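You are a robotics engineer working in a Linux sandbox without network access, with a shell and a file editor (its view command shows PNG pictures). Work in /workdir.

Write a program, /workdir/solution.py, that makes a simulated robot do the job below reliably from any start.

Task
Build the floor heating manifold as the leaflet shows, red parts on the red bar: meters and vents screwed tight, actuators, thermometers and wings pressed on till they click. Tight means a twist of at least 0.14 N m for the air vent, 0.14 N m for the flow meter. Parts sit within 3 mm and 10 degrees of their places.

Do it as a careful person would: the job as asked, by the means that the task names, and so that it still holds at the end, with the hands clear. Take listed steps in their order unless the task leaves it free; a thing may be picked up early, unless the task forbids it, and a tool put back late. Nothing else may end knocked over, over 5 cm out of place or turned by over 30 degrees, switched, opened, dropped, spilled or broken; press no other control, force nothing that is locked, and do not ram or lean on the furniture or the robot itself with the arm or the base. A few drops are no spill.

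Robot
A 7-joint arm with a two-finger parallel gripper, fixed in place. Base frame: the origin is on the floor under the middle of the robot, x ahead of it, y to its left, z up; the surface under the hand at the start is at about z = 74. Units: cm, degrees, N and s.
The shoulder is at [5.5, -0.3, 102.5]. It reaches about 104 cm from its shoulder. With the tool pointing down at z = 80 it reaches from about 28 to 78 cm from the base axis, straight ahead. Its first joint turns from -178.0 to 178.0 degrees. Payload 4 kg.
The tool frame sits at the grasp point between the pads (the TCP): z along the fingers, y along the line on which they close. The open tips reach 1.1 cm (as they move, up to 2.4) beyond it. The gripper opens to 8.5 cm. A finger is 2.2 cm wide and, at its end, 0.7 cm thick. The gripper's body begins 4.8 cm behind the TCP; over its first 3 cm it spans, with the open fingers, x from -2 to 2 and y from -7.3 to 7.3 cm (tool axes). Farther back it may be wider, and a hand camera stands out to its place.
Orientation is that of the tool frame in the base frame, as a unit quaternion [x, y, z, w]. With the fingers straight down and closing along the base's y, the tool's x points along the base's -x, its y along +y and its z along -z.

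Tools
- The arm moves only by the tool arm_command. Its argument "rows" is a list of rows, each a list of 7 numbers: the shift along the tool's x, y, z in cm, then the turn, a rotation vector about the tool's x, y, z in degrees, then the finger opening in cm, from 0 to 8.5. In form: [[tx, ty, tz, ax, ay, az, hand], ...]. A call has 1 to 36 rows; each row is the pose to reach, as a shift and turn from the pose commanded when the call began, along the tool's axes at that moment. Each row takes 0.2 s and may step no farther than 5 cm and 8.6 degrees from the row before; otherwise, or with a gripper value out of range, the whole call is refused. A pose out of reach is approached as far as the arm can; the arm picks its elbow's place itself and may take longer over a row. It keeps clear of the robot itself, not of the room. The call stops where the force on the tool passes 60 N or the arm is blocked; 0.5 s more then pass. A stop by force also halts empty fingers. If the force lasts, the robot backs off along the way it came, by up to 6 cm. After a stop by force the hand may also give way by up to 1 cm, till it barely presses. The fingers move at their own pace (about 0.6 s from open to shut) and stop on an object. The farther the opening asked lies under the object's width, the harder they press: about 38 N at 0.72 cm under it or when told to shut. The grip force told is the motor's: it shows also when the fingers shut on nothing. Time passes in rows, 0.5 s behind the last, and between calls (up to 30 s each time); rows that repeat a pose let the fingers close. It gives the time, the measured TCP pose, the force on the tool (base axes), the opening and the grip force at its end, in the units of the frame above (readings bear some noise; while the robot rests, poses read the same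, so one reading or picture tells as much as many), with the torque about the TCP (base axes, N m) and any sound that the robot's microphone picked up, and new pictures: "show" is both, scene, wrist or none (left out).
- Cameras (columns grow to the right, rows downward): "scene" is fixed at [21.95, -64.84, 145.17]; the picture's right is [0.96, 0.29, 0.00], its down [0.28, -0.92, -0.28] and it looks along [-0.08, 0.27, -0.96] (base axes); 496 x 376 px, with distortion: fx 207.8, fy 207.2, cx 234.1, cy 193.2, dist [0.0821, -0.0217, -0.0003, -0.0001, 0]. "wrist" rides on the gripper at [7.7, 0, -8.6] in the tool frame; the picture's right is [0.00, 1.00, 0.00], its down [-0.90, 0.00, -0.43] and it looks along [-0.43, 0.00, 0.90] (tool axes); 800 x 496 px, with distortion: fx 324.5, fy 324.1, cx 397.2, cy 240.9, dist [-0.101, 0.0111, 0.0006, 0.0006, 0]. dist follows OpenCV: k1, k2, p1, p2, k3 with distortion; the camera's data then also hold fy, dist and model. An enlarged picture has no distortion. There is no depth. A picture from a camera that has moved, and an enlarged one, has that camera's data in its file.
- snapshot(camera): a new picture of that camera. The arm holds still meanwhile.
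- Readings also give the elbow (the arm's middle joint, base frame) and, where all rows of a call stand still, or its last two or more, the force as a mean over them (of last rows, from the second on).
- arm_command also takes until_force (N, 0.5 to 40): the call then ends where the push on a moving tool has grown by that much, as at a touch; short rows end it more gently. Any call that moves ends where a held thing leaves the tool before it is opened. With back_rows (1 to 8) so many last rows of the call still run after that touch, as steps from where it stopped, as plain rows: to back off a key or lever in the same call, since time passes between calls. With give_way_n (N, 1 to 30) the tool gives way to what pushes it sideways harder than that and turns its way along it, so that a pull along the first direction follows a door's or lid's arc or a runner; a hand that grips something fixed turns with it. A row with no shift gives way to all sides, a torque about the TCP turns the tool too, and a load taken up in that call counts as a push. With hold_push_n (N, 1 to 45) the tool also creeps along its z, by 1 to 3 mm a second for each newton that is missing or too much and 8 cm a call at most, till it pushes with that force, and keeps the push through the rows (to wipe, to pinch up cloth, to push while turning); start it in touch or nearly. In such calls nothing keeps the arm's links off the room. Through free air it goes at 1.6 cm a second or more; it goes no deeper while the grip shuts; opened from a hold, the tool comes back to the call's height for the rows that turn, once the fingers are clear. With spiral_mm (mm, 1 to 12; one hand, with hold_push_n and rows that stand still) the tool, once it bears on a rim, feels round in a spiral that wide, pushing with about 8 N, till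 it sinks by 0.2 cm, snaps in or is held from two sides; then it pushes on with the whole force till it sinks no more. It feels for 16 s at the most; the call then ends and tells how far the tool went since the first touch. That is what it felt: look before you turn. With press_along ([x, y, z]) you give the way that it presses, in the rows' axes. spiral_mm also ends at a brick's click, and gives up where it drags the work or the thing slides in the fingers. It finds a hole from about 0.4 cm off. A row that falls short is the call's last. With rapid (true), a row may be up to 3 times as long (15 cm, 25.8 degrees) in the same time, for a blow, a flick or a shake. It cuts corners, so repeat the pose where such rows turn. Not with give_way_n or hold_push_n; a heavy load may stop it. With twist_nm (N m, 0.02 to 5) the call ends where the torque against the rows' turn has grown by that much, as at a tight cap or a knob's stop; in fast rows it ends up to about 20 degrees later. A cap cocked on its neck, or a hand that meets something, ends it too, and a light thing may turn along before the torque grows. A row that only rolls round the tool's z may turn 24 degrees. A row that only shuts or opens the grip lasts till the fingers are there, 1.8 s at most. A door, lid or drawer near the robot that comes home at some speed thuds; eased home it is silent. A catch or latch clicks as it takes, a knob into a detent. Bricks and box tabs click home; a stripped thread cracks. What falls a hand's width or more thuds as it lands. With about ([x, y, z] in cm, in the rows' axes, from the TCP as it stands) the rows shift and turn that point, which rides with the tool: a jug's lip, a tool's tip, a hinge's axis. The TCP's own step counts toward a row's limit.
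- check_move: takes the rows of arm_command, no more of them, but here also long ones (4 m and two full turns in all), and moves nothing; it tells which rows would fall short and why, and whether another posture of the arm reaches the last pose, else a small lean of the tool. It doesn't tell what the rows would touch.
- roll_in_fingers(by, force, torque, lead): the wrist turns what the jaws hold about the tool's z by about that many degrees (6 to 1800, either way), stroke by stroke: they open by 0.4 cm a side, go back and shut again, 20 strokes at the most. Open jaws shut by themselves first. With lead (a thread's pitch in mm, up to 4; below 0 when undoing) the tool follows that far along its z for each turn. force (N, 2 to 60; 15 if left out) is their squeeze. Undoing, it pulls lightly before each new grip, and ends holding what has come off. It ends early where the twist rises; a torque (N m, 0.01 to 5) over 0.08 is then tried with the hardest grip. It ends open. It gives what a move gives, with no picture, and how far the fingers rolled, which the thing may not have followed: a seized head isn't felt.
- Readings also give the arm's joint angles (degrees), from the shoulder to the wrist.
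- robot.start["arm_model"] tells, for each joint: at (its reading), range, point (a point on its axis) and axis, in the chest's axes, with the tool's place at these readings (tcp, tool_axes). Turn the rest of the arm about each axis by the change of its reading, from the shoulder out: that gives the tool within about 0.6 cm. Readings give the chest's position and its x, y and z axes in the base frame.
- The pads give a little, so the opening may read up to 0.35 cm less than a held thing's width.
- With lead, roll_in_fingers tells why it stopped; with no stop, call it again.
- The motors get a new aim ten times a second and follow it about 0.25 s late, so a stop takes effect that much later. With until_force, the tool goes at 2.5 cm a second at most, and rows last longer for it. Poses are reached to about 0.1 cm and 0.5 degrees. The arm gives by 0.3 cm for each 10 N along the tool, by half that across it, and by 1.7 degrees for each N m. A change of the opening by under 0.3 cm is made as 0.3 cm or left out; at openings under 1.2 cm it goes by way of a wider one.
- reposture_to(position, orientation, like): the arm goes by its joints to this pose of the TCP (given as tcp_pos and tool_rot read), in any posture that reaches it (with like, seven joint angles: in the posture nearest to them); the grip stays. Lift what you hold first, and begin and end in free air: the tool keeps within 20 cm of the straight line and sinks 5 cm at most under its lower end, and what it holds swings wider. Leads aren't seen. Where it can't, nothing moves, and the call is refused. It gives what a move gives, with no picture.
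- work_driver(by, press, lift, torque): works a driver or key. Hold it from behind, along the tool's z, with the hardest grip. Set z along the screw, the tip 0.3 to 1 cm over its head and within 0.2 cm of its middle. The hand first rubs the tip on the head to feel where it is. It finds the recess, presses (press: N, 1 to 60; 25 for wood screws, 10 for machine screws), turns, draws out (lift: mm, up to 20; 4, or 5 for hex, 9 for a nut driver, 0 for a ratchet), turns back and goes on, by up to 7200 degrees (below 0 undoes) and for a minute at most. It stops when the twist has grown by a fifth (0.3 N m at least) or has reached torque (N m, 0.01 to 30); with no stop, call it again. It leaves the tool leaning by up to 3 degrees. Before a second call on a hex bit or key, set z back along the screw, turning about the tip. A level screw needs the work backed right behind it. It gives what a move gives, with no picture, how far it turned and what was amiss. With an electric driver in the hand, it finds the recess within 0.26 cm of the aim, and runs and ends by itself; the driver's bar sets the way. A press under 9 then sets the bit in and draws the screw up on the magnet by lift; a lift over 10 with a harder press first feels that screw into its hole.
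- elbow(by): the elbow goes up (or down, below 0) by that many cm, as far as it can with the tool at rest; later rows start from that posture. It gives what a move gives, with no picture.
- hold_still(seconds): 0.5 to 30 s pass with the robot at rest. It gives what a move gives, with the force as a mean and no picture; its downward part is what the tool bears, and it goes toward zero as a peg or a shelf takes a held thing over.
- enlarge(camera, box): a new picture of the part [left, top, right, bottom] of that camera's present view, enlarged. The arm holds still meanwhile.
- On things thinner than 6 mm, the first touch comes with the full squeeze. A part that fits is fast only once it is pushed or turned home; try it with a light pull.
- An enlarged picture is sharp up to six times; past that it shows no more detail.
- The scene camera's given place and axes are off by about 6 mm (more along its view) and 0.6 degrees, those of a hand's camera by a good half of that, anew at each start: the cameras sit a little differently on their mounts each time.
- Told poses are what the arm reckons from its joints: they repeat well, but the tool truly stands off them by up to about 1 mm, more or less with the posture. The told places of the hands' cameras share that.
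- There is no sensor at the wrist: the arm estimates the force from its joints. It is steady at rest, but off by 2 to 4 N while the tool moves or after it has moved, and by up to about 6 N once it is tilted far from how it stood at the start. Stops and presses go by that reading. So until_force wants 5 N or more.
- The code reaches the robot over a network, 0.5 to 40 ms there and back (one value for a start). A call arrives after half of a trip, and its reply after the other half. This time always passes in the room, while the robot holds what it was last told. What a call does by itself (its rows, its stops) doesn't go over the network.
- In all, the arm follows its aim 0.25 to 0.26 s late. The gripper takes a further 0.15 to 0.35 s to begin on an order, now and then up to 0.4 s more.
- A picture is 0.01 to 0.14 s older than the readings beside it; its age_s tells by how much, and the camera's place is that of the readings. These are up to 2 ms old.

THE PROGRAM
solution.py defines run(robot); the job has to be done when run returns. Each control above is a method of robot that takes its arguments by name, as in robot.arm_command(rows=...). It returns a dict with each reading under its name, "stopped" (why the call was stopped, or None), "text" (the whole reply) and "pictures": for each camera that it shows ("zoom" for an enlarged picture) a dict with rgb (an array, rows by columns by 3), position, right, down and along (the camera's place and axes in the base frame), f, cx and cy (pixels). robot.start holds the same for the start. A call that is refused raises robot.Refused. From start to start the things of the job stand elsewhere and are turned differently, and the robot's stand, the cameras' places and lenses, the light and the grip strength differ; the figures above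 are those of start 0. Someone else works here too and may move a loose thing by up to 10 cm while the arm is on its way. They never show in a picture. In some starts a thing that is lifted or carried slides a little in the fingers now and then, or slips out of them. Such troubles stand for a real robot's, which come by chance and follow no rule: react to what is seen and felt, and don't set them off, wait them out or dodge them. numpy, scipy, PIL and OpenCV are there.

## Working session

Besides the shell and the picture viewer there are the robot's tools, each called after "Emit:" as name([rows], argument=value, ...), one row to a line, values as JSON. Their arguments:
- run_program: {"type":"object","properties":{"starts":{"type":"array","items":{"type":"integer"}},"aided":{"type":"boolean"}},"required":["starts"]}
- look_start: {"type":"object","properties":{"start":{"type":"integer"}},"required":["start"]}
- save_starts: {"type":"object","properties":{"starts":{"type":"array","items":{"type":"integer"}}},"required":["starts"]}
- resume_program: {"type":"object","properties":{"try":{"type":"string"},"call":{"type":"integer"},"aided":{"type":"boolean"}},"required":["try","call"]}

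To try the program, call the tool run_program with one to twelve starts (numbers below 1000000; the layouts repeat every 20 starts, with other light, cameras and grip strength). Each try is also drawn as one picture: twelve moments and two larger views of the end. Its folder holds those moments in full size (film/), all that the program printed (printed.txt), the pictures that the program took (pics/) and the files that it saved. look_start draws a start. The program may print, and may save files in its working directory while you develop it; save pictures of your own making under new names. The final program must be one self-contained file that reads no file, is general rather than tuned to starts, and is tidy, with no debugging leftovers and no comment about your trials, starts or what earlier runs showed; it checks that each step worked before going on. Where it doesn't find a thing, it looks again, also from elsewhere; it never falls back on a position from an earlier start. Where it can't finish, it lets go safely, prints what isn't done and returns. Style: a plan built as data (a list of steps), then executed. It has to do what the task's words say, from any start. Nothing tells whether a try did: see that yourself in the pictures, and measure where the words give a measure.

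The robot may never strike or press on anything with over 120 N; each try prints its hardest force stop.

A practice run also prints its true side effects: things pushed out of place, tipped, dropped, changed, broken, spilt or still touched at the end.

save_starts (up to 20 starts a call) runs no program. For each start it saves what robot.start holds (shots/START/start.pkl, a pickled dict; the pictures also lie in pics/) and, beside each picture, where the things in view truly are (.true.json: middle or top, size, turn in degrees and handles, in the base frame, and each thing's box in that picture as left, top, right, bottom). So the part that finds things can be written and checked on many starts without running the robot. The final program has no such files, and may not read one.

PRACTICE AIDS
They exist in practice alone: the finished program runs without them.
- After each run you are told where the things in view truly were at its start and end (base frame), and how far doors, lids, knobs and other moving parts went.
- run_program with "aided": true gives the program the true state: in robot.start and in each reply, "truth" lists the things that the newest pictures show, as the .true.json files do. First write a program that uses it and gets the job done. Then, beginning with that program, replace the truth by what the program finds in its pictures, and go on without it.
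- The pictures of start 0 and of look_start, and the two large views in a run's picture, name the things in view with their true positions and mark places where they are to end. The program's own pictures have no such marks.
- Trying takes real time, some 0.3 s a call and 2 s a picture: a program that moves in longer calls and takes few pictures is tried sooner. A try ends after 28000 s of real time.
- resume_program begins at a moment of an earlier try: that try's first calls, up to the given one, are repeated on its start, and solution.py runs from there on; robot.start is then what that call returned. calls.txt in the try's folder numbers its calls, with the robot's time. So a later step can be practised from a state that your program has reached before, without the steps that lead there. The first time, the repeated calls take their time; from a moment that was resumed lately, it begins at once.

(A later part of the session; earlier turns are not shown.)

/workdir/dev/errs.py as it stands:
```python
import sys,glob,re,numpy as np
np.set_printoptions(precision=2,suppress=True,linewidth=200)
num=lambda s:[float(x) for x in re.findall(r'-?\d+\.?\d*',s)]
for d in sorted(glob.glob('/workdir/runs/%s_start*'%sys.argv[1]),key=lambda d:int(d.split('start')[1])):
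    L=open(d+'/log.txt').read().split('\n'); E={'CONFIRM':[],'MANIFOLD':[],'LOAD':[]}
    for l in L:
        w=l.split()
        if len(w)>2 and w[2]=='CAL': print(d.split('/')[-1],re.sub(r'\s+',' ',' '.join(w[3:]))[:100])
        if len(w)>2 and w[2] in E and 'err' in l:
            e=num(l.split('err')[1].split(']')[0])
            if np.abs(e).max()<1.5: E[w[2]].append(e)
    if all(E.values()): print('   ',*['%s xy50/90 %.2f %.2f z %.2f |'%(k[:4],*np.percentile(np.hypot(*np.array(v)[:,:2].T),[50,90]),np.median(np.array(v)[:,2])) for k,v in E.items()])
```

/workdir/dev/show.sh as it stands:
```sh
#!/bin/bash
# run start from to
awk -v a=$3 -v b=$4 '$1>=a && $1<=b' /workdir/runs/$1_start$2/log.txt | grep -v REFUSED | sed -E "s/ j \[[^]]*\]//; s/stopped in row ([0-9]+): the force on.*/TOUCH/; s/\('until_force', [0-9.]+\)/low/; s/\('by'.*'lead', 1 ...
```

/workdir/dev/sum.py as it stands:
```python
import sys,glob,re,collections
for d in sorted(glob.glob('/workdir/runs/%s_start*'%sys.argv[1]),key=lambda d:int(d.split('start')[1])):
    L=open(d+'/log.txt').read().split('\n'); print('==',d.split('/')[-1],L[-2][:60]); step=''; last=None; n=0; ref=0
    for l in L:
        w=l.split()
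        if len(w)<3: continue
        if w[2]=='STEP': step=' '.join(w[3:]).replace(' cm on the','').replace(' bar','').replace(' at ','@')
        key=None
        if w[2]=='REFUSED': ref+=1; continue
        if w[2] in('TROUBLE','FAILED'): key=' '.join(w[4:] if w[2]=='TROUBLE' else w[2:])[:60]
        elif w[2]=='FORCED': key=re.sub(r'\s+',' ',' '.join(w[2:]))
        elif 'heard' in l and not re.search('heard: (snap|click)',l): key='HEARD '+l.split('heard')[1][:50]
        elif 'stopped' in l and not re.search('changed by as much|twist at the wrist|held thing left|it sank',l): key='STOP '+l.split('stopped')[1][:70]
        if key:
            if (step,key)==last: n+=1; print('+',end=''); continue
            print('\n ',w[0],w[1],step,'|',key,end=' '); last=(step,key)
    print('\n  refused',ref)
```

Emit:
run_program(starts=[1,3,4,5,7,8,10,11,12,15,17,19], aided=true)

```text
start 1: the program ran to its end; ended at 2384 s after 1031 calls; force stops 0; side effects: heat gauge red on the floor; picture: runs/017_start1/film.png
truly, at the start (base frame, cm): heating manifold middle [52.8, -5.3, 78.1], turned -5.0 degrees; locking ring middle [67.2, 39.1, 74.6], turned -168.0 degrees; valve insert middle [49.4, -24.8, 76.0], turned -55.0 degrees; locking ring middle [49.6, 30.0, 75.2], turned -94.0 degrees; valve insert middle [41.9, -40.7, 76.0], turned -19.0 degrees; valve insert middle [49.0, -33.3, 76.1], turned 151.0 degrees; locking ring middle [49.1, 22.0, 75.2], turned -94.0 degrees; air vent middle [44.2, 24.3, 76.2], turned -160.0 degrees; flow meter middle [54.7, 40.5, 75.8], turned 3.0 degrees; pipe thermometer middle [56.3, 31.6, 76.0], turned 74.0 degrees; air vent middle [38.4, -33.5, 76.2], turned 81.0 degrees; pipe thermometer middle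 [39.6, -26.2, 76.0], turned 116.0 degrees; valve actuator middle [55.9, -44.3, 77.4], turned -93.0 degrees; valve wing middle [64.4, -40.3, 74.9], turned -76.0 degrees; valve actuator middle [56.8, -28.3, 77.4], turned -93.0 degrees; flow meter middle [64.0, 30.3, 75.6], turned 43.0 degrees
truly, at the end (base frame, cm): heating manifold middle [52.8, -5.2, 78.1], turned -5.0 degrees; locking ring middle [59.9, -10.8, 83.9], turned 137.0 degrees; locking ring middle [54.9, -10.4, 83.9], turned -136.0 degrees; locking ring middle [49.9, -9.9, 83.9], turned -130.0 degrees; air vent middle [66.2, -1.3, 83.8], turned -70.0 degrees; flow meter middle [54.8, -10.4, 84.0], turned 30.0 degrees; air vent middle [65.3, -11.3, 83.8], turned -100.0 degrees; pipe thermometer middle [45.2, 0.5, 82.3], turned -5.0 degrees; valve actuator middle [55.7, -0.4, 83.6], turned -56.0 degrees; valve wing middle [39.8, 0.9, 82.4], turned 175.0 degrees; valve actuator middle [60.7, -0.9, 83.6], turned -55.0 degrees; flow meter middle [59.8, -10.8, 84.0], turned -58.0 degrees; valve wing middle [38.9, -9.0, 82.4], turned 175.0 degrees; valve actuator middle [50.7, 0.0, 83.6], turned -58.0 degrees; flow meter middle [49.9, -10.0, 84.0], turned 15.0 degrees; supply parts board middle [49.5, 29.9, 74.8], turned -94.0 degrees
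FAILED red thermometer at -10.5 cm on the red bar no such part is to be found where it can be gripped

start 3: the program ran to its end; ended at 3604 s after 1402 calls; force stops 0; side effects: none; picture: runs/017_start3/film.png
truly, at the start (base frame, cm): heating manifold middle [57.6, 6.6, 78.1], turned -90.0 degrees; locking ring middle [50.4, 45.4, 75.2], turned 90.0 degrees; valve insert middle [58.1, -17.2, 76.0], turned 91.0 degrees; locking ring middle [70.9, 31.4, 74.6], turned -142.0 degrees; valve insert middle [55.5, -33.5, 76.1], turned -90.0 degrees; valve insert middle [52.4, -24.8, 76.0], turned 135.0 degrees; locking ring middle [55.5, 31.5, 75.2], turned -90.0 degrees; air vent middle [70.3, 48.4, 75.8], turned -16.0 degrees; flow meter middle [57.9, 36.4, 75.7], turned -37.0 degrees; pipe thermometer middle [48.0, 31.5, 76.0], turned -90.0 degrees; air vent middle [72.8, -18.5, 75.6], turned 68.0 degrees; pipe thermometer middle [51.0, -14.4, 76.0], turned -86.0 degrees; valve actuator middle [62.5, -36.0, 76.6], turned -66.0 degrees; valve wing middle [49.9, -30.8, 75.5], turned -69.0 degrees; valve actuator middle [63.0, -17.5, 77.4], turned -90.0 degrees; flow meter middle [60.5, 42.2, 75.7], turned 33.0 degrees
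truly, at the end (base frame, cm): heating manifold middle [57.2, 6.5, 78.1], turned -90.0 degrees; locking ring middle [52.2, 4.0, 83.9], turned 72.0 degrees; valve insert middle [58.1, -17.2, 76.0], turned 91.0 degrees; locking ring middle [52.3, -1.1, 82.4], turned 139.0 degrees; valve insert middle [55.5, -33.5, 76.1], turned -90.0 degrees; valve insert middle [52.4, -24.8, 76.0], turned 135.0 degrees; locking ring middle [52.2, 9.0, 83.9], turned -177.0 degrees; air vent middle [70.3, 48.6, 75.7], turned 47.0 degrees; flow meter middle [52.2, 9.0, 84.0], turned 153.0 degrees; pipe thermometer middle [48.0, 31.5, 76.0], turned -90.0 degrees; air vent middle [72.8, -18.5, 75.6], turned 68.0 degrees; pipe thermometer middle [51.0, -14.4, 76.0], turned -86.0 degrees; valve actuator middle [62.5, -36.0, 76.6], turned -66.0 degrees; valve wing middle [49.9, -30.8, 75.5], turned -69.0 degrees; valve actuator middle [63.0, -17.5, 77.4], turned -90.0 degrees; flow meter middle [59.8, 6.5, 76.3], turned -174.0 degrees
FAILED flow meter at 5 cm on the red bar no such part is to be found where it can be gripped
CRASH f.robot, control)(**arguments)
                 ~~~~~~~~~~~~~~~~~~~~~~~~~~~~^^^^^^^^^^^^^
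  File "solution.py", line 2257, in f
    if DEV['t'] > DEV.get('limit', 3500): raise TimeoutError('dev limit')
                                          ^^^^^^^^^^^^^^^^^^^^^^^^^^^^^^^
TimeoutError: dev limit

start 4: the program ran to its end; ended at 2428 s after 1072 calls; force stops 0; side effects: none; picture: runs/017_start4/film.png
truly, at the start (base frame, cm): heating manifold middle [39.2, -41.5, 78.1], turned 167.0 degrees; locking ring middle [66.4, -20.7, 75.2], turned -159.0 degrees; valve insert middle [2.3, -60.7, 76.0], turned -55.0 degrees; locking ring middle [59.8, -26.4, 75.2], turned 129.0 degrees; valve insert middle [9.3, -65.2, 76.0], turned -71.0 degrees; valve insert middle [18.8, -65.8, 76.0], turned -86.0 degrees; locking ring middle [71.5, -31.3, 74.6], turned 149.0 degrees; air vent middle [62.5, -30.2, 76.2], turned 159.0 degrees; flow meter middle [55.4, -22.9, 75.7], turned -64.0 degrees; pipe thermometer middle [51.5, -11.9, 76.0], turned -74.0 degrees; air vent middle [8.8, -59.0, 77.5], turned -135.0 degrees; pipe thermometer middle [-5.6, -63.0, 75.5], turned -144.0 degrees; valve actuator middle [9.6, -74.6, 76.6], turned 28.0 degrees; valve wing middle [31.5, -71.7, 74.9], turned 45.0 degrees; valve actuator middle [24.1, -60.3, 76.6], turned 29.0 degrees; flow meter middle [77.7, -25.6, 75.2], turned 18.0 degrees
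truly, at the end (base frame, cm): heating manifold middle [39.1, -41.3, 78.1], turned 167.0 degrees; locking ring middle [42.7, -37.0, 83.9], turned -115.0 degrees; locking ring middle [37.8, -35.9, 83.9], turned 142.0 degrees; locking ring middle [32.9, -34.7, 83.9], turned 103.0 degrees; air vent middle [25.3, -43.2, 83.8], turned 26.0 degrees; flow meter middle [37.8, -35.8, 84.0], turned -71.0 degrees; pipe thermometer middle [48.0, -38.2, 82.3], turned 166.0 degrees; air vent middle [27.5, -33.4, 83.8], turned -124.0 degrees; pipe thermometer middle [45.7, -48.0, 82.3], turned 173.0 degrees; valve actuator middle [30.6, -44.4, 83.6], turned 52.0 degrees; valve wing middle [51.0, -49.2, 82.4], turned -14.0 degrees; valve actuator middle [40.3, -46.7, 83.6], turned -69.0 degrees; flow meter middle [32.9, -34.7, 84.0], turned -113.0 degrees; valve wing middle [53.3, -39.5, 82.4], turned 167.0 degrees; valve actuator middle [35.5, -45.6, 83.6], turned -36.0 degrees; flow meter middle [42.6, -37.0, 84.0], turned 54.0 degrees

start 5: the program ran to its end; ended at 2014 s after 855 calls; force stops 0; side effects: none; picture: runs/017_start5/film.png
truly, at the start (base frame, cm): heating manifold middle [53.2, -7.3, 78.1], turned -88.0 degrees; locking ring middle [54.9, 30.9, 75.2], turned -92.0 degrees; valve insert middle [48.4, -31.9, 76.1], turned 54.0 degrees; locking ring middle [45.9, 18.8, 75.2], turned 96.0 degrees; valve insert middle [50.3, -45.3, 76.0], turned 99.0 degrees; valve insert middle [57.9, -46.9, 76.0], turned -18.0 degrees; locking ring middle [50.6, 29.6, 75.2], turned -93.0 degrees; air vent middle [42.2, 30.2, 76.2], turned -78.0 degrees; flow meter middle [64.9, 34.6, 75.6], turned -3.0 degrees; pipe thermometer middle [39.6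, 21.6, 76.0], turned 14.0 degrees; air vent middle [39.4, -40.2, 77.4], turned -142.0 degrees; pipe thermometer middle [51.1, -51.4, 76.0], turned 64.0 degrees; valve actuator middle [44.7, -50.3, 76.6], turned 77.0 degrees; valve wing middle [67.4, -44.7, 74.9], turned 114.0 degrees; valve actuator middle [58.0, -32.5, 77.4], turned -90.0 degrees; flow meter middle [58.0, 24.5, 77.7], turned -90.0 degrees
truly, at the end (base frame, cm): heating manifold middle [53.2, -7.2, 78.1], turned -89.0 degrees; locking ring middle [48.1, -4.8, 83.9], turned -53.0 degrees; locking ring middle [48.3, -14.7, 83.9], turned 38.0 degrees; locking ring middle [48.2, -9.7, 83.9], turned 51.0 degrees; air vent middle [58.4, -20.1, 83.8], turned 86.0 degrees; flow meter middle [48.2, -9.8, 84.0], turned 30.0 degrees; pipe thermometer middle [48.0, 0.7, 82.3], turned -89.0 degrees; air vent middle [48.4, -20.3, 83.8], turned -109.0 degrees; pipe thermometer middle [58.0, 0.9, 82.3], turned -84.0 degrees; valve actuator middle [58.3, -14.6, 83.6], turned -138.0 degrees; valve wing middle [57.9, 6.4, 82.4], turned -89.0 degrees; valve actuator middle [58.1, -4.6, 83.6], turned -54.0 degrees; flow meter middle [48.1, -4.8, 84.0], turned -125.0 degrees; valve wing middle [47.9, 6.2, 82.4], turned -89.0 degrees; valve actuator middle [58.2, -9.6, 83.6], turned -148.0 degrees; supply parts board middle [50.4, 24.4, 74.8], turned -90.0 degrees

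start 7: the program ran to its end; ended at 2195 s after 928 calls; force stops 0; side effects: none; picture: runs/017_start7/film.png
truly, at the start (base frame, cm): heating manifold middle [37.3, -38.1, 78.1], turned 145.0 degrees; locking ring middle [62.3, -5.6, 75.2], turned 5.0 degrees; valve insert middle [27.3, -56.4, 75.6], turned -31.0 degrees; locking ring middle [73.1, -20.4, 74.6], turned -45.0 degrees; valve insert middle [26.7, -66.5, 75.4], turned 100.0 degrees; valve insert middle [6.4, -62.3, 76.0], turned 72.0 degrees; locking ring middle [49.9, -19.7, 75.2], turned -137.0 degrees; air vent middle [50.6, -8.7, 77.5], turned -137.0 degrees; flow meter middle [65.5, -27.5, 75.2], turned 139.0 degrees; pipe thermometer middle [52.3, -14.3, 76.0], turned 34.0 degrees; air vent middle [3.9, -55.4, 77.5], turned -131.0 degrees; pipe thermometer middle [9.9, -45.3, 76.0], turned -48.0 degrees; valve actuator middle [8.3, -69.9, 76.6], turned 107.0 degrees; valve wing middle [-1.4, -61.4, 75.7], turned -131.0 degrees; valve actuator middle [18.8, -59.1, 76.6], turned 34.0 degrees; flow meter middle [68.8, -15.5, 75.7], turned 173.0 degrees
truly, at the end (base frame, cm): heating manifold middle [37.1, -38.1, 78.1], turned 145.0 degrees; locking ring middle [37.8, -32.7, 83.9], turned -99.0 degrees; locking ring middle [33.7, -29.8, 83.9], turned -93.0 degrees; locking ring middle [42.0, -35.5, 83.9], turned 176.0 degrees; air vent middle [29.2, -26.6, 83.8], turned -175.0 degrees; flow meter middle [42.0, -35.5, 84.0], turned -11.0 degrees; pipe thermometer middle [46.5, -38.6, 82.3], turned 144.0 degrees; air vent middle [23.5, -34.8, 83.8], turned -99.0 degrees; pipe thermometer middle [40.8, -46.8, 82.3], turned 143.0 degrees; valve actuator middle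 [36.3, -43.7, 83.6], turned -169.0 degrees; valve wing middle [45.3, -50.0, 82.4], turned -35.0 degrees; valve actuator middle [32.2, -40.8, 83.6], turned -156.0 degrees; flow meter middle [33.8, -29.8, 84.0], turned -110.0 degrees; valve wing middle [51.0, -41.7, 82.4], turned -35.0 degrees; valve actuator middle [28.1, -38.0, 83.6], turned -142.0 degrees; flow meter middle [37.9, -32.6, 84.0], turned 28.0 degrees

start 8: the program ran to its end; ended at 2245 s after 980 calls; force stops 0; side effects: none; picture: runs/017_start8/film.png
truly, at the start (base frame, cm): heating manifold middle [64.6, -2.9, 78.1], turned -94.0 degrees; locking ring middle [76.0, 30.4, 74.6], turned -29.0 degrees; valve insert middle [60.5, -27.5, 76.1], turned -90.0 degrees; locking ring middle [57.8, 36.2, 75.2], turned -109.0 degrees; valve insert middle [56.4, -40.2, 76.0], turned 93.0 degrees; valve insert middle [65.2, -38.4, 76.0], turned 56.0 degrees; locking ring middle [58.8, 23.4, 75.2], turned -90.0 degrees; air vent middle [52.9, 28.7, 76.2], turned 96.0 degrees; flow meter middle [63.7, 40.2, 75.7], turned 33.0 degrees; pipe thermometer middle [75.5, 24.1, 75.4], turned -110.0 degrees; air vent middle [70.9, -28.4, 76.2], turned 89.0 degrees; pipe thermometer middle [49.6, -27.4, 76.0], turned 51.0 degrees; valve actuator middle [68.0, -43.5, 77.4], turned -90.0 degrees; valve wing middle [53.0, -43.5, 75.7], turned -90.0 degrees; valve actuator middle [65.1, -28.0, 76.6], turned -1.0 degrees; flow meter middle [63.2, 30.6, 75.7], turned -30.0 degrees
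truly, at the end (base frame, cm): heating manifold middle [64.6, -3.1, 78.1], turned -94.0 degrees; locking ring middle [59.0, -10.3, 83.9], turned -118.0 degrees; locking ring middle [59.8, -0.3, 83.9], turned -93.0 degrees; locking ring middle [59.5, -5.3, 83.9], turned -62.0 degrees; air vent middle [58.7, -15.8, 83.8], turned -124.0 degrees; flow meter middle [59.4, -5.3, 84.0], turned -58.0 degrees; pipe thermometer middle [60.1, 5.2, 82.3], turned -96.0 degrees; air vent middle [68.7, -16.4, 83.8], turned -109.0 degrees; pipe thermometer middle [70.0, 4.6, 82.3], turned -97.0 degrees; valve actuator middle [69.7, -0.9, 83.6], turned -81.0 degrees; valve wing middle [70.4, 10.1, 82.4], turned 86.0 degrees; valve actuator middle [69.4, -5.9, 83.6], turned 9.0 degrees; flow meter middle [59.7, -0.3, 84.0], turned -97.0 degrees; valve wing middle [60.4, 10.7, 82.4], turned 86.0 degrees; valve actuator middle [69.1, -10.9, 83.6], turned -160.0 degrees; flow meter middle [59.1, -10.3, 84.0], turned 15.0 degrees

start 10: the program ran to its end; ended at 1950 s after 834 calls; force stops 0; side effects: none; picture: runs/017_start10/film.png
truly, at the start (base frame, cm): heating manifold middle [56.2, -4.3, 78.1], turned 171.0 degrees; locking ring middle [55.3, 34.8, 75.2], turned -18.0 degrees; valve insert middle [54.0, -32.2, 76.1], turned -91.0 degrees; locking ring middle [58.7, 21.2, 75.2], turned 111.0 degrees; valve insert middle [61.0, -40.8, 76.0], turned -78.0 degrees; valve insert middle [51.0, -42.1, 76.0], turned -34.0 degrees; locking ring middle [45.2, 19.0, 75.2], turned 32.0 degrees; air vent middle [48.0, 24.5, 77.5], turned -90.0 degrees; flow meter middle [60.4, 31.8, 75.7], turned -85.0 degrees; pipe thermometer middle [71.2, 36.4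, 75.4], turned -96.0 degrees; air vent middle [46.4, -40.1, 77.5], turned -91.0 degrees; pipe thermometer middle [46.7, -28.3, 76.0], turned -106.0 degrees; valve actuator middle [57.6, -51.1, 76.6], turned 171.0 degrees; valve wing middle [46.3, -48.1, 75.7], turned -91.0 degrees; valve actuator middle [61.5, -32.3, 77.4], turned -91.0 degrees; flow meter middle [50.2, 17.2, 75.7], turned 116.0 degrees
truly, at the end (base frame, cm): heating manifold middle [56.1, -4.1, 78.1], turned 171.0 degrees; locking ring middle [54.3, 1.2, 83.9], turned -97.0 degrees; locking ring middle [59.3, 0.5, 83.9], turned 94.0 degrees; locking ring middle [49.5, 2.0, 83.9], turned 39.0 degrees; air vent middle [42.5, -7.1, 83.8], turned -129.0 degrees; flow meter middle [54.4, 1.2, 84.0], turned 100.0 degrees; pipe thermometer middle [64.8, -0.4, 82.3], turned 170.0 degrees; air vent middle [44.0, 2.8, 83.8], turned -46.0 degrees; pipe thermometer middle [63.3, -10.2, 82.3], turned 169.0 degrees; valve actuator middle [52.9, -8.7, 83.6], turned 100.0 degrees; valve wing middle [68.7, -11.1, 82.4], turned -9.0 degrees; valve actuator middle [57.8, -9.4, 83.6], turned -74.0 degrees; flow meter middle [59.3, 0.5, 84.0], turned 89.0 degrees; valve wing middle [70.2, -1.2, 82.4], turned 171.0 degrees; valve actuator middle [47.9, -7.9, 83.6], turned -87.0 degrees; flow meter middle [49.4, 2.0, 84.0], turned 84.0 degrees

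start 11: the program ran to its end; ended at 2073 s after 892 calls; force stops 0; side effects: none; picture: runs/017_start11/film.png
truly, at the start (base frame, cm): heating manifold middle [54.6, 12.1, 78.1], turned -85.0 degrees; locking ring middle [66.9, 52.6, 74.6], turned 38.0 degrees; valve insert middle [51.8, -14.6, 76.1], turned 158.0 degrees; locking ring middle [50.3, 51.2, 75.2], turned -152.0 degrees; valve insert middle [65.9, -23.5, 75.4], turned 56.0 degrees; valve insert middle [46.2, -17.2, 76.0], turned 56.0 degrees; locking ring middle [50.5, 36.5, 75.2], turned -90.0 degrees; air vent middle [67.7, 45.8, 75.6], turned -22.0 degrees; flow meter middle [47.7, 54.0, 75.8], turned -67.0 degrees; pipe thermometer middle [57.1, 50.5, 76.0], turned -95.0 degrees; air vent middle [67.1, -13.6, 75.6], turned -44.0 degrees; pipe thermometer middle [43.7, -9.9, 76.0], turned -47.0 degrees; valve actuator middle [57.5, -29.1, 77.4], turned -90.0 degrees; valve wing middle [39.9, -24.5, 75.5], turned -23.0 degrees; valve actuator middle [57.6, -13.1, 77.4], turned -90.0 degrees; flow meter middle [48.1, 42.7, 75.7], turned 101.0 degrees
truly, at the end (base frame, cm): heating manifold middle [54.7, 12.2, 78.1], turned -85.0 degrees; locking ring middle [50.3, 4.3, 83.9], turned -34.0 degrees; locking ring middle [49.9, 9.3, 83.9], turned -146.0 degrees; locking ring middle [49.5, 14.3, 83.9], turned -68.0 degrees; air vent middle [50.7, -1.2, 83.8], turned 147.0 degrees; flow meter middle [50.3, 4.3, 84.0], turned 151.0 degrees; pipe thermometer middle [49.0, 19.8, 82.3], turned -86.0 degrees; air vent middle [60.7, -0.4, 83.8], turned 71.0 degrees; pipe thermometer middle [59.0, 20.5, 82.3], turned -86.0 degrees; valve actuator middle [59.4, 15.1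, 83.6], turned -47.0 degrees; valve wing middle [58.6, 26.0, 82.4], turned 94.0 degrees; valve actuator middle [59.8, 10.1, 83.6], turned -21.0 degrees; flow meter middle [49.9, 9.3, 84.0], turned -122.0 degrees; valve wing middle [48.6, 25.2, 82.4], turned -85.0 degrees; valve actuator middle [60.3, 5.1, 83.6], turned 33.0 degrees; flow meter middle [49.5, 14.3, 84.0], turned -95.0 degrees

start 12: the program ran to its end; ended at 2588 s after 1133 calls; force stops 0; side effects: heat motor1 on the floor; picture: runs/017_start12/film.png
truly, at the start (base frame, cm): heating manifold middle [58.0, 0.1, 78.1], turned 171.0 degrees; locking ring middle [53.2, 40.7, 75.2], turned 12.0 degrees; valve insert middle [47.9, -30.1, 76.0], turned 36.0 degrees; locking ring middle [63.5, 24.8, 75.2], turned -164.0 degrees; valve insert middle [61.6, -38.2, 76.0], turned 82.0 degrees; valve insert middle [54.4, -39.3, 76.0], turned -144.0 degrees; locking ring middle [71.9, 27.4, 74.6], turned 6.0 degrees; air vent middle [53.7, 21.9, 76.2], turned -21.0 degrees; flow meter middle [60.4, 37.7, 75.7], turned -75.0 degrees; pipe thermometer middle [71.2, 33.0, 75.4], turned -179.0 degrees; air vent middle [44.9, -36.9, 76.2], turned -177.0 degrees; pipe thermometer middle [47.7, -23.7, 76.0], turned -29.0 degrees; valve actuator middle [63.0, -43.5, 77.4], turned -90.0 degrees; valve wing middle [69.1, -41.4, 75.1], turned -68.0 degrees; valve actuator middle [65.0, -26.1, 76.6], turned -48.0 degrees; flow meter middle [70.9, 39.5, 75.1], turned 156.0 degrees
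truly, at the end (base frame, cm): heating manifold middle [57.4, 0.2, 78.1], turned 171.0 degrees; locking ring middle [55.7, 5.5, 83.9], turned -67.0 degrees; valve insert middle [49.3, -3.6, 82.4], turned 11.0 degrees; locking ring middle [60.7, 4.8, 83.9], turned 174.0 degrees; locking ring middle [50.7, 6.3, 83.9], turned -30.0 degrees; air vent middle [45.3, 7.1, 83.8], turned -58.0 degrees; flow meter middle [55.7, 5.6, 84.0], turned 9.0 degrees; pipe thermometer middle [66.1, 4.0, 82.3], turned 170.0 degrees; air vent middle [43.8, -2.7, 83.8], turned -83.0 degrees; pipe thermometer middle [64.5, -5.9, 82.3], turned 169.0 degrees; valve actuator middle [59.1, -5.1, 83.6], turned -62.0 degrees; valve wing middle [70.0, -6.8, 82.4], turned -9.0 degrees; valve actuator middle [54.2, -4.3, 83.6], turned -103.0 degrees; flow meter middle [50.7, 6.3, 84.0], turned -128.0 degrees; valve wing middle [71.5, 3.1, 82.4], turned -8.0 degrees; flow meter middle [60.6, 4.8, 84.0], turned -93.0 degrees
FAILED actuator at 5 cm on the blue bar no such part is to be found where it can be gripped

start 15: the program ran to its end; ended at 2343 s after 1021 calls; force stops 0; side effects: none; picture: runs/017_start15/film.png
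truly, at the start (base frame, cm): heating manifold middle [30.3, -48.3, 78.1], turned -138.0 degrees; locking ring middle [55.9, -18.6, 75.2], turned 38.0 degrees; valve insert middle [12.7, -65.8, 76.1], turned -135.0 degrees; locking ring middle [69.4, -30.2, 74.6], turned 172.0 degrees; valve insert middle [2.5, -68.5, 76.1], turned 137.0 degrees; valve insert middle [13.3, -76.2, 76.0], turned -100.0 degrees; locking ring middle [54.0, -26.3, 75.2], turned -9.0 degrees; air vent middle [43.4, -22.5, 76.2], turned -72.0 degrees; flow meter middle [60.7, -23.2, 75.7], turned 74.0 degrees; pipe thermometer middle [48.8, -30.8, 76.0], turned -63.0 degrees; air vent middle [1.7, -62.7, 76.2], turned -34.0 degrees; pipe thermometer middle [8.0, -63.9, 76.0], turned 37.0 degrees; valve actuator middle [6.7, -82.4, 77.4], turned -135.0 degrees; valve wing middle [-2.8, -66.6, 75.5], turned 142.0 degrees; valve actuator middle [20.3, -70.1, 76.6], turned -8.0 degrees; flow meter middle [58.0, -40.7, 75.6], turned -82.0 degrees
truly, at the end (base frame, cm): heating manifold middle [30.1, -48.1, 78.1], turned -139.0 degrees; locking ring middle [24.9, -46.0, 83.9], turned 25.0 degrees; locking ring middle [21.1, -49.3, 83.9], turned 123.0 degrees; locking ring middle [28.6, -42.7, 83.9], turned -83.0 degrees; air vent middle [17.0, -52.9, 83.8], turned -41.0 degrees; flow meter middle [24.9, -46.0, 84.0], turned -124.0 degrees; pipe thermometer middle [32.7, -39.0, 82.3], turned -139.0 degrees; air vent middle [23.6, -60.4, 83.8], turned 22.0 degrees; pipe thermometer middle [39.4, -46.5, 82.3], turned -140.0 degrees; valve actuator middle [35.2, -50.2, 83.6], turned -164.0 degrees; valve wing middle [43.5, -42.9, 82.4], turned 42.0 degrees; valve actuator middle [31.5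, -53.5, 83.6], turned -175.0 degrees; flow meter middle [28.6, -42.7, 84.0], turned -106.0 degrees; valve wing middle [36.9, -35.4, 82.4], turned 41.0 degrees; valve actuator middle [27.7, -56.8, 83.6], turned 7.0 degrees; flow meter middle [21.1, -49.3, 84.0], turned -46.0 degrees

start 17: the program ran to its end; ended at 2188 s after 948 calls; force stops 1, the hardest at 64 N; side effects: none; picture: runs/017_start17/film.png
truly, at the start (base frame, cm): heating manifold middle [33.8, -42.1, 78.1], turned -41.0 degrees; locking ring middle [70.6, -20.6, 74.6], turned -175.0 degrees; valve insert middle [12.7, -58.7, 76.1], turned -135.0 degrees; locking ring middle [57.3, -19.5, 75.2], turned 51.0 degrees; valve insert middle [17.3, -74.9, 75.4], turned 21.0 degrees; valve insert middle [-1.1, -66.6, 76.0], turned 158.0 degrees; locking ring middle [51.3, -17.3, 75.2], turned -24.0 degrees; air vent middle [61.6, -12.0, 76.2], turned -168.0 degrees; flow meter middle [67.3, -16.9, 75.9], turned 135.0 degrees; pipe thermometer middle [42.1, -18.7, 76.0], turned -135.0 degrees; air vent middle [1.8, -59.0, 77.5], turned -135.0 degrees; pipe thermometer middle [7.4, -53.4, 76.0], turned -135.0 degrees; valve actuator middle [6.7, -75.3, 77.4], turned -135.0 degrees; valve wing middle [-4.3, -62.0, 75.5], turned 80.0 degrees; valve actuator middle [17.3, -63.2, 76.6], turned 19.0 degrees; flow meter middle [67.8, -26.5, 75.2], turned -123.0 degrees
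truly, at the end (base frame, cm): heating manifold middle [33.5, -41.8, 78.1], turned -41.0 degrees; locking ring middle [35.9, -50.4, 83.9], turned 154.0 degrees; locking ring middle [32.2, -47.2, 83.9], turned 28.0 degrees; locking ring middle [28.4, -43.8, 83.9], turned -66.0 degrees; air vent middle [46.6, -46.6, 83.8], turned 56.0 degrees; flow meter middle [32.1, -47.2, 84.0], turned 8.0 degrees; pipe thermometer middle [24.2, -40.3, 82.3], turned -40.0 degrees; air vent middle [40.1, -54.1, 83.8], turned -87.0 degrees; pipe thermometer middle [30.8, -32.7, 82.3], turned -42.0 degrees; valve actuator middle [35.0, -36.4, 83.6], turned -100.0 degrees; valve wing middle [26.7, -29.1, 82.4], turned -41.0 degrees; valve actuator middle [42.5, -42.9, 83.6], turned 177.0 degrees; flow meter middle [35.9, -50.5, 84.0], turned -19.0 degrees; valve wing middle [20.1, -36.7, 82.4], turned -41.0 degrees; valve actuator middle [38.7, -39.6, 83.6], turned -98.0 degrees; flow meter middle [28.4, -43.9, 84.0], turned -130.0 degrees

start 19: the program ran to its end; ended at 2386 s after 1040 calls; force stops 0; side effects: none; picture: runs/017_start19/film.png
truly, at the start (base frame, cm): heating manifold middle [31.8, -36.1, 78.1], turned -135.0 degrees; locking ring middle [48.1, -17.7, 75.2], turned -11.0 degrees; valve insert middle [14.2, -54.0, 76.0], turned 88.0 degrees; locking ring middle [50.3, -11.8, 75.2], turned 158.0 degrees; valve insert middle [1.4, -62.9, 76.1], turned -135.0 degrees; valve insert middle [8.0, -52.0, 76.0], turned 104.0 degrees; locking ring middle [65.2, -22.4, 74.6], turned 88.0 degrees; air vent middle [58.2, -9.4, 76.2], turned 45.0 degrees; flow meter middle [62.9, -13.7, 75.7], turned 101.0 degrees; pipe thermometer middle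 [41.9, -10.3, 76.0], turned -138.0 degrees; air vent middle [21.3, -72.2, 75.6], turned 138.0 degrees; pipe thermometer middle [-6.3, -61.0, 76.0], turned -113.0 degrees; valve actuator middle [8.0, -68.8, 76.6], turned 16.0 degrees; valve wing middle [3.9, -60.1, 75.5], turned -49.0 degrees; valve actuator middle [19.0, -58.7, 76.6], turned -71.0 degrees; flow meter middle [60.1, -17.5, 75.7], turned 139.0 degrees
truly, at the end (base frame, cm): heating manifold middle [31.7, -36.1, 78.1], turned -135.0 degrees; locking ring middle [29.9, -30.8, 83.9], turned -107.0 degrees; locking ring middle [26.4, -34.3, 83.9], turned 70.0 degrees; locking ring middle [22.8, -37.9, 83.9], turned 55.0 degrees; air vent middle [26.0, -48.8, 83.8], turned 156.0 degrees; flow meter middle [22.9, -37.8, 84.0], turned 112.0 degrees; pipe thermometer middle [33.8, -26.9, 82.3], turned -136.0 degrees; air vent middle [19.0, -41.7, 83.8], turned 93.0 degrees; pipe thermometer middle [40.9, -34.0, 82.3], turned -137.0 degrees; valve actuator middle [29.9, -44.9, 83.6], turned -73.0 degrees; valve wing middle [44.8, -30.1, 82.4], turned -147.0 degrees; valve actuator middle [33.5, -41.4, 83.6], turned 165.0 degrees; flow meter middle [26.4, -34.3, 84.0], turned -15.0 degrees; valve wing middle [37.7, -23.0, 82.4], turned -135.0 degrees; valve actuator middle [37.0, -37.8, 83.6], turned -104.0 degrees; flow meter middle [30.0, -30.8, 84.0], turned 15.0 degrees
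```

```bash
cd /workdir; sed -i "s/        elif 'heard' in l/        elif w[2]=='FORCED': key=re.sub(r'\\\\s+',' ',' '.join(w[2:]))\n        elif 'heard' in l/; s/if w\[2\] in('TROUBLE','FAILED'): key=' '.join(w\[2:\])\[:100\]/if w[2] in('TROUBLE','FAILED'): key=' '.join(w[4:] if w[2]=='TROUBLE' else w[2:])[:60]/; s/twist at the wrist|held thing left/twist at the wrist|held thing left|it sank/" dev/sum.py; python dev/sum.py 017 | grep -v "slipped out" | cut -c1-130; python dev/errs.py 017 | grep CONF
```

```text
== 017_start1 1012 2384 END cpu 143 rss 313

  113 360 flow meter@0 red | advance : the part is not where it was 
  150 443 flow meter@0 red | FORCED repo [55.05 38.79 84.15] 
  169 476 flow meter@0 red | travel : the arm finds no way 
  194 517 flow meter@0 red | FORCED lower [51.8 36.47 81.14] 
  670 1743 actuator@-5 blue | FORCED hover [50.78 -0.02 90.5 ] 
  744 1863 red thermometer@-10.5 red | FORCED rise [56.31 31.72 90.56] 
  745 1864 red thermometer@-10.5 red | HEARD : thud 
  746 1866 red thermometer@-10.5 red | HEARD : thud, thud 
  773 1918 red thermometer@-10.5 red | travel : the arm finds no way +
  863 2123 red thermometer@-10.5 red | carry_out : no such part is to be found where it can be grip 
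  863 2123 red thermometer@-10.5 red | FAILED red thermometer at -10.5 cm on the red bar no such pa 
  refused 19
== 017_start3 1397 3601 END cpu 722 rss 341

  140 413 flow meter@0 red | FORCED repo [57.96 40.23 83.35] 
  182 504 flow meter@0 red | FORCED lower [52.56 4.17 86.72] 
  196 527 flow meter@0 red | make_fast : the part is not on its seat 
  325 884 flow meter@5 red | travel : the arm finds no way 
  346 940 flow meter@5 red | advance : the part is not where it was 
  377 1022 flow meter@5 red | travel : the arm finds no way +
  391 1059 flow meter@5 red | advance : the part is not where it was 
  418 1117 flow meter@5 red | travel : the arm finds no way 
  451 1202 flow meter@5 red | advance : the part is not where it was 
  482 1284 flow meter@5 red | travel : the arm finds no way 
  503 1329 flow meter@5 red | advance : the part is not where it was 
  530 1393 flow meter@5 red | travel : the arm finds no way 
  551 1447 flow meter@5 red | advance : the part is not where it was 
  582 1529 flow meter@5 red | travel : the arm finds no way +
  596 1566 flow meter@5 red | advance : the part is not where it was 
  623 1625 flow meter@5 red | travel : the arm finds no way 
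  648 1693 flow meter@5 red | advance : the fingers missed the part 
  698 1828 flow meter@5 red | advance : the part is not where it was 
  750 1965 flow meter@5 red | travel : the arm finds no way 
  770 2022 flow meter@5 red | advance : the part is not where it was +
  870 2278 flow meter@5 red | travel : the arm finds no way 
  890 2330 flow meter@5 red | advance : the part is not where it was 
  948 2477 flow meter@5 red | advance : the fingers missed the part 
  1000 2615 flow meter@5 red | travel : the arm finds no way 
  1020 2677 flow meter@5 red | advance : the part is not where it was 
  1077 2827 flow meter@5 red | travel : the arm finds no way 
  1124 2948 flow meter@5 red | travel : the arm finds no way 
  1231 3265 flow meter@5 red | carry_out : no such part is to be found where it can be grip 
  1231 3265 flow meter@5 red | FAILED flow meter at 5 cm on the red bar no such part is to  
  1311 3395 locking ring@5 red | make_fast : the part is not on its seat 
  1343 3470 locking ring@5 red | travel : the arm finds no way 
  1394 3598 locking ring@5 red | advance : the part is not where it was 
  stopped = locking ring@5 red | STOP  = self.call("reposture_to", tools[index], position=places[index].toli 
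  refused 4
== 017_start4 1066 2428 END cpu 152 rss 292

  141 412 flow meter@0 red | FORCED repo [ 43.6 -32.93 95.05] 
  142 414 flow meter@0 red | HEARD : thud 
  184 494 flow meter@0 red | FORCED lower [ 37.97 -35.91 86.77] 
  622 1663 actuator@-5 blue | HEARD : thud stopped: the held thing left the tool; the  
  663 1763 actuator@-5 blue | FORCED hover [ 25.09 -63.04 81.31] 
  722 1867 actuator@0 blue | FORCED rise [ 20.75 -63.99 87.04] 
  723 1869 actuator@0 blue | HEARD : thud 
  951 2257 red wing@-16 red | HEARD : thud stopped: the held thing left the tool; the  
  1037 2392 blue wing@-16 blue | FORCED hover [ 51.29 -49.16 87.28] 
  refused 6
== 017_start5  855 2014 END cpu 97 rss 286

  176 576 flow meter@5 red | FORCED repo [53.29 26.8 83.36] 
  220 652 flow meter@5 red | FORCED lower [49.7 28.01 81.13] 
  694 1735 blue thermometer@-10.5 blue | FORCED hover [58.01 0.89 87.08] 
  759 1843 red wing@-16 red | FORCED rise [44.76 32.36 83.34] 
  refused 0
== 017_start7  928 2195 END cpu 122 rss 290

  143 422 flow meter@0 red | FORCED repo [ 59.1 -13.02 83.77] 
  186 512 flow meter@0 red | FORCED lower [ 37.96 -32.64 86.78] 
  369 1064 locking ring@5 red | advance : the part is not where it was 
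  384 1092 locking ring@5 red | advance : the fingers missed the part 
  390 1101 locking ring@5 red | travel : the arm finds no way 
  699 1815 actuator@0 blue | FORCED hover [ 32.05 -40.86 90.55] 
  762 1919 actuator@5 blue | FORCED rise [ 19.59 -58.68 87.93] 
  763 1921 actuator@5 blue | HEARD : thud 
  refused 0
== 017_start8  977 2245 END cpu 134 rss 293

  140 405 flow meter@0 red | FORCED repo [56.81 40.35 83.02] 
  187 478 flow meter@0 red | FORCED lower [56.65 39.16 81.13] 
  667 1710 actuator@-5 blue | FORCED hover [ 56.69 -32.93 81.47] 
  731 1816 actuator@0 blue | FORCED rise [60.36 22.84 83.68] 
  refused 3
== 017_start10  831 1950 END cpu 105 rss 292

  145 425 flow meter@0 red | FORCED repo [55.81 23.67 83.42] 
  190 502 flow meter@0 red | FORCED lower [54.5 1.12 86.73] 
  564 1538 actuator@-5 blue | advance : the part is not where it was 
  685 1736 actuator@5 blue | FORCED hover [47.91 -7.81 90.57] 
  751 1834 blue thermometer@-10.5 blue | FORCED rise [ 46.67 -28.28 86.56] 
  752 1835 blue thermometer@-10.5 blue | HEARD : thud 
  refused 3
== 017_start11  866 2073 END cpu 99 rss 291

  190 600 flow meter@5 red | FORCED repo [48.9 48.32 83.28] 
  233 678 flow meter@5 red | FORCED lower [49.01 45.49 81.09] 
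  670 1738 actuator@5 blue | FORCED hover [60.24 5.11 90.6 ] 
  745 1855 red wing@-16 red | FORCED rise [41.09 56.28 83.16] 
  refused 26
== 017_start12 1129 2588 END cpu 164 rss 319

  139 403 flow meter@0 red | FORCED repo [58.32 36.18 83.36] 
  140 404 flow meter@0 red | HEARD : thud 
  188 485 flow meter@0 red | FORCED lower [55.94 5.4 86.76] 
  245 704 flow meter@5 red | travel : the arm finds no way 
  670 1742 actuator@0 blue | FORCED hover [ 62.28 -27.29 81.33] 
  673 1747 actuator@0 blue | advance : a move was stopped: stopped in row 1: the force on 
  681 1757 actuator@0 blue | put_aside : a move was stopped: stopped in row 1: the force  
  724 1833 actuator@5 blue | HEARD : thud stopped: the held thing left the tool; the  
  726 1835 actuator@5 blue | HEARD : thud, thud 
  727 1836 actuator@5 blue | travel : the arm finds no way ++
  836 2090 actuator@5 blue | carry_out : no such part is to be found where it can be grip 
  836 2090 actuator@5 blue | FAILED actuator at 5 cm on the blue bar no such part is to b 
  845 2107 red thermometer@-10.5 red | FORCED rise [70.94 32.9 83.46] 
  983 2350 red wing@-16 red | advance : the part is not where it was 
  refused 4
== 017_start15 1018 2342 END cpu 134 rss 288

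  145 397 flow meter@0 red | FORCED repo [ 56.35 -21.73 86.63] 
  146 398 flow meter@0 red | HEARD : thud 
  190 487 flow meter@0 red | FORCED lower [ 25.1 -46.31 86.73] 
  372 1014 locking ring@5 red | advance : the part is not where it was 
  683 1756 actuator@0 blue | FORCED hover [ 56.04 -24.49 80.55] 
  697 1782 actuator@0 blue | advance : the part is not where it was 
  750 1889 actuator@0 blue | FORCED rise [ 55.25 -21.78 88.05] 
  751 1890 actuator@0 blue | HEARD : thud 
  refused 3
== 017_start17  945 2188 END cpu 112 rss 289

  143 421 flow meter@0 red | FORCED repo [53.02 -8.88 83.51] 
  186 501 flow meter@0 red | FORCED lower [ 32.36 -47.31 86.75] 
  669 1741 actuator@0 blue | FORCED hover [ 38.63 -39.61 90.61] 
  736 1846 actuator@5 blue | FORCED rise [ 13.3 -65.62 87.86] 
  737 1848 actuator@5 blue | HEARD : thud 
  816 1973 blue thermometer@-10.5 blue | STOP  in row 5: the force on the tool passed its limit at 64 N (the  
  refused 3
== 017_start19 1040 2386 END cpu 157 rss 294

  139 402 flow meter@0 red | FORCED repo [59.44 -5.19 83.35] 
  181 490 flow meter@0 red | FORCED lower [ 26.36 -34.34 86.75] 
  182 491 flow meter@0 red | HEARD : thud 
  195 514 flow meter@0 red | make_fast : the part is not on its seat 
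  419 1158 locking ring@-5 red | advance : the fingers missed the part 
  722 1855 actuator@-5 blue | FORCED hover [ 36.93 -37.82 90.59] 
  800 1981 actuator@5 blue | FORCED rise [ 7.9 -68.73 86.85] 
  801 1982 actuator@5 blue | HEARD : thud 
  refused 0
    CONF xy50/90 0.10 0.14 z 0.00 | MANI xy50/90 0.06 0.11 z 0.01 | LOAD xy50/90 0.08 0.14 z 0.01 |
    CONF xy50/90 0.10 0.16 z 0.00 | MANI xy50/90 0.04 0.06 z -0.01 | LOAD xy50/90 0.06 0.11 z -0.04 |
    CONF xy50/90 0.12 0.16 z 0.00 | MANI xy50/90 0.13 0.21 z -0.02 | LOAD xy50/90 0.06 0.13 z 0.00 |
    CONF xy50/90 0.07 0.16 z 0.04 | MANI xy50/90 0.09 0.16 z 0.01 | LOAD xy50/90 0.06 0.12 z -0.01 |
    CONF xy50/90 0.12 0.22 z -0.01 | MANI xy50/90 0.11 0.16 z -0.02 | LOAD xy50/90 0.07 0.15 z -0.06 |
    CONF xy50/90 0.07 0.11 z 0.02 | MANI xy50/90 0.06 0.09 z 0.01 | LOAD xy50/90 0.06 0.09 z 0.00 |
    CONF xy50/90 0.04 0.11 z -0.02 | MANI xy50/90 0.06 0.09 z -0.02 | LOAD xy50/90 0.04 0.11 z -0.03 |
    CONF xy50/90 0.05 0.11 z -0.02 | MANI xy50/90 0.08 0.13 z -0.01 | LOAD xy50/90 0.06 0.09 z -0.02 |
    CONF xy50/90 0.28 0.35 z -0.04 | MANI xy50/90 0.28 0.31 z -0.03 | LOAD xy50/90 0.25 0.33 z -0.04 |
    CONF xy50/90 0.08 0.12 z 0.03 | MANI xy50/90 0.08 0.11 z 0.02 | LOAD xy50/90 0.06 0.12 z 0.01 |
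    CONF xy50/90 0.08 0.12 z -0.02 | MANI xy50/90 0.09 0.12 z -0.01 | LOAD xy50/90 0.08 0.13 z -0.04 |
    CONF xy50/90 0.10 0.17 z 0.03 | MANI xy50/90 0.09 0.14 z 0.02 | LOAD xy50/90 0.09 0.13 z 0.00 |
```

```bash
cd /workdir; echo C; dev/show.sh 017 17 808 822 200; echo D; grep -n "STEP blue wing" runs/017_start19/log.txt; dev/show.sh 017 19 1018 1040 200 | grep -v " \. repo"; grep CAL runs/017_start12/log.txt;  dev/show.sh 017 12 10 22 100
```

```text
C
 808 1963 . arm_ [30.73, -32.68, 84.84] F [-2.0, 2.5, 11.9] Tz 0.06 g 3.92
 809 1964 . arm_ [30.73, -32.68, 84.84] F [0.1, -0.4, 1.1] Tz 0.02 g 4.88
 810 1965 . arm_ [30.82, -32.62, 88.89] F [-0.4, 1.4, -1.0] Tz -0.03 g 4.88
 811 1966 . arm_ [30.77, -32.75, 89.33] F [1.6, 0.5, -1.7] Tz -0.05 g 4.88
 812 1966 MANIFOLD True [0.91, 0.91] moved [0.02 -0. 0.01] err [0.02 0.09 -0.] tilt 0/0 yaw -41/-41.0
 813 1966 SEAT (array([-0.03, 0.01, 0.37]), 0) 1 best 0.97 0.97 err [-0.04 0.04 -0.03] tilt 0/0 yaw -41/-42.0
 814 1968 . arm_ [30.76, -32.73, 89.29] F [1.5, 0.6, -1.6] Tz -0.05 g 0.0
 815 1971 . arm_ low [30.77, -32.77, 86.49] F [-0.1, -1.0, 1.5] Tz 0.06 g 0.0 TOUCH
 816 1973 . arm_ ('hold_push_n', 45) [30.8, -32.78, 86.1] F [1.5, 1.1, 0.7] Tz 0.03 g 0.0 heard: snap stops so far: 1, the hardest at 64 N TOUCH
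 817 1974 . arm_ [30.8, -32.83, 91.13] F [1.3, -0.8, -1.0] Tz -0.02 g 0.0 stops so far: 1, the hardest at 64 N
 818 1975 . arm_ [30.8, -32.81, 91.07] F [1.5, 0.4, -0.3] Tz 0.02 g 4.96 stops so far: 1, the hardest at 64 N
 819 1976 . arm_ [30.82, -32.7, 89.32] F [2.0, 0.2, 1.5] Tz 0.05 g 4.96 stops so far: 1, the hardest at 64 N
 820 1976 MANIFOLD True [0.94, 0.93] moved [-0.03 0.01 0.02] err [0.01 0.12 -0.] tilt 0/0 yaw -41/-41.0
 821 1976 SEAT (array([-0. , 0. , -0.03]), 0) 1 best 0.96 0.96 err [-0.04 0.04 -0.03] tilt 0/0 yaw -41/-42.0
 821 1976 DONE blue thermometer at -10.5 cm on the blue bar
 821 1976 STEP red wing at -16 cm on the red bar
 821 1976 PLAN red wing [46.51 -23.29 75.5] tilt 101 -> [53.02 -12.61 75.77] tilt 101 cost 33.5 w 5.2 o 6.8 lean 0 0
 822 1978 . arm_ [30.78, -32.7, 93.02] F [0.5, 0.2, -2.3] Tz -0.05 g 4.96 stops so far: 1, the hardest at 64 N
D
1029: 971 2258 STEP blue wing at -16 cm on the blue bar
1018 2344 . arm_ [-1.34, -57.45, 79.4] F [1.7, -0.2, 0.7] Tz 0.0 g 1.89
1019 2345 . arm_ [-1.32, -57.44, 92.01] F [0.4, -0.1, 1.7] Tz 0.06 g 1.89
1021 2354 . arm_ low [44.79, -30.06, 89.04] F [-0.3, 0.2, 0.9] Tz 0.05 g 1.82
1022 2354 LOAD [0.2, 0.28, 0.22, 0.18, 0.26, 0.23, 0.35, 0.2, 0.19, 0.27, 0.21, 0.36] moved [0. 0. 0.] [-0. -0. 0.] bias [0.07 0.03 -0.1] err [0.09 0.04 -0.12] tilt 0/0 yaw -135/-147.0
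1023 2354 MANIFOLD True [0.75, 0.75] moved [0.01 0.01 0.02] err [0.03 -0.01 0.03] tilt 0/0 yaw -135/-135.0
1024 2359 . arm_ low [44.82, -30.06, 87.02] F [1.1, 0.5, 1.3] Tz 0.08 g 1.82
1025 2363 . arm_ low [44.85, -30.06, 84.06] F [2.6, 2.3, 3.6] Tz 0.04 g 1.82
1026 2365 . arm_ ('hold_push_n', 33) [44.89, -30.01, 83.62] F [-5.5, 6.9, 30.6] Tz 0.12 g 1.82 heard: snap
1027 2366 . arm_ [44.89, -30.01, 83.62] F [-2.0, 4.2, 15.8] Tz 0.14 g 1.82
1028 2367 . arm_ [44.88, -30.0, 83.62] F [0.9, 0.0, 0.5] Tz 0.02 g 2.94
1029 2368 . arm_ [44.76, -30.16, 87.5] F [0.8, 0.7, 0.3] Tz 0.0 g 2.94
1030 2369 . arm_ [44.8, -30.01, 88.29] F [1.2, 0.7, -0.1] Tz 0.01 g 2.94
1031 2369 MANIFOLD True [0.76, 0.78] moved [-0.05 -0.01 -0.01] err [0.06 0.03 0.03] tilt 0/0 yaw -135/-135.0
1032 2369 SEAT None 1 best 0.53 0.46 err [0.04 0.06 -0.02] tilt 0/0 yaw -135/-147.0
1038 2382 SEAT (array([-0.02, 0.01, -0.07]), 0) 3 best 0.59 0.57 err [-0.03 0.01 -0.1] tilt 0/0 yaw -134/-147.0
1038 2382 DONE blue wing at -16 cm on the blue bar
1039 2384 . arm_ [36.71, -36.47, 100.02] F [1.1, 1.3, -0.1] Tz -0.13 g 2.94
1040 2386 . arm_ [36.72, -36.47, 100.03] F [1.0, 1.1, -0.2] Tz -0.1 g 5.06
1040 2386 END cpu 157 rss 294
  26   68 CAL table 73.94 [ 0.12 -0.13  0.3   0.32  0.01 -0.09] err [-0.23  0.01 -0.06] tilt 0/0 yaw 172/171.0
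 11 25 . repo [43.44, -23.48, 106.55] F [0.4, -0.8, -0.1] Tz 0.0 g 8.53 RSS 231
 12 28 . repo [52.07, 8.81, 101.8] F [2.3, -1.0, 2.4] Tz -0.14 g 8.53
 14 35 . repo [59.53, -5.11, 98.57] F [2.0, 1.0, -2.6] Tz -0.17 g 8.53
 16 43 . repo [44.32, 0.13, 102.29] F [4.1, -1.7, 0.7] Tz 0.07 g 8.53
 18 50 . repo [57.63, 5.67, 98.7] F [1.1, 0.3, -1.3] Tz -0.01 g 8.53
 20 54 . repo [57.46, -5.73, 103.43] F [2.7, 1.0, -1.1] Tz -0.16 g 8.53
 22 59 . arm_ [57.45, -5.72, 103.45] F [2.6, 0.9, -1.1] Tz -0.15 g 1.17 RSS 265
```

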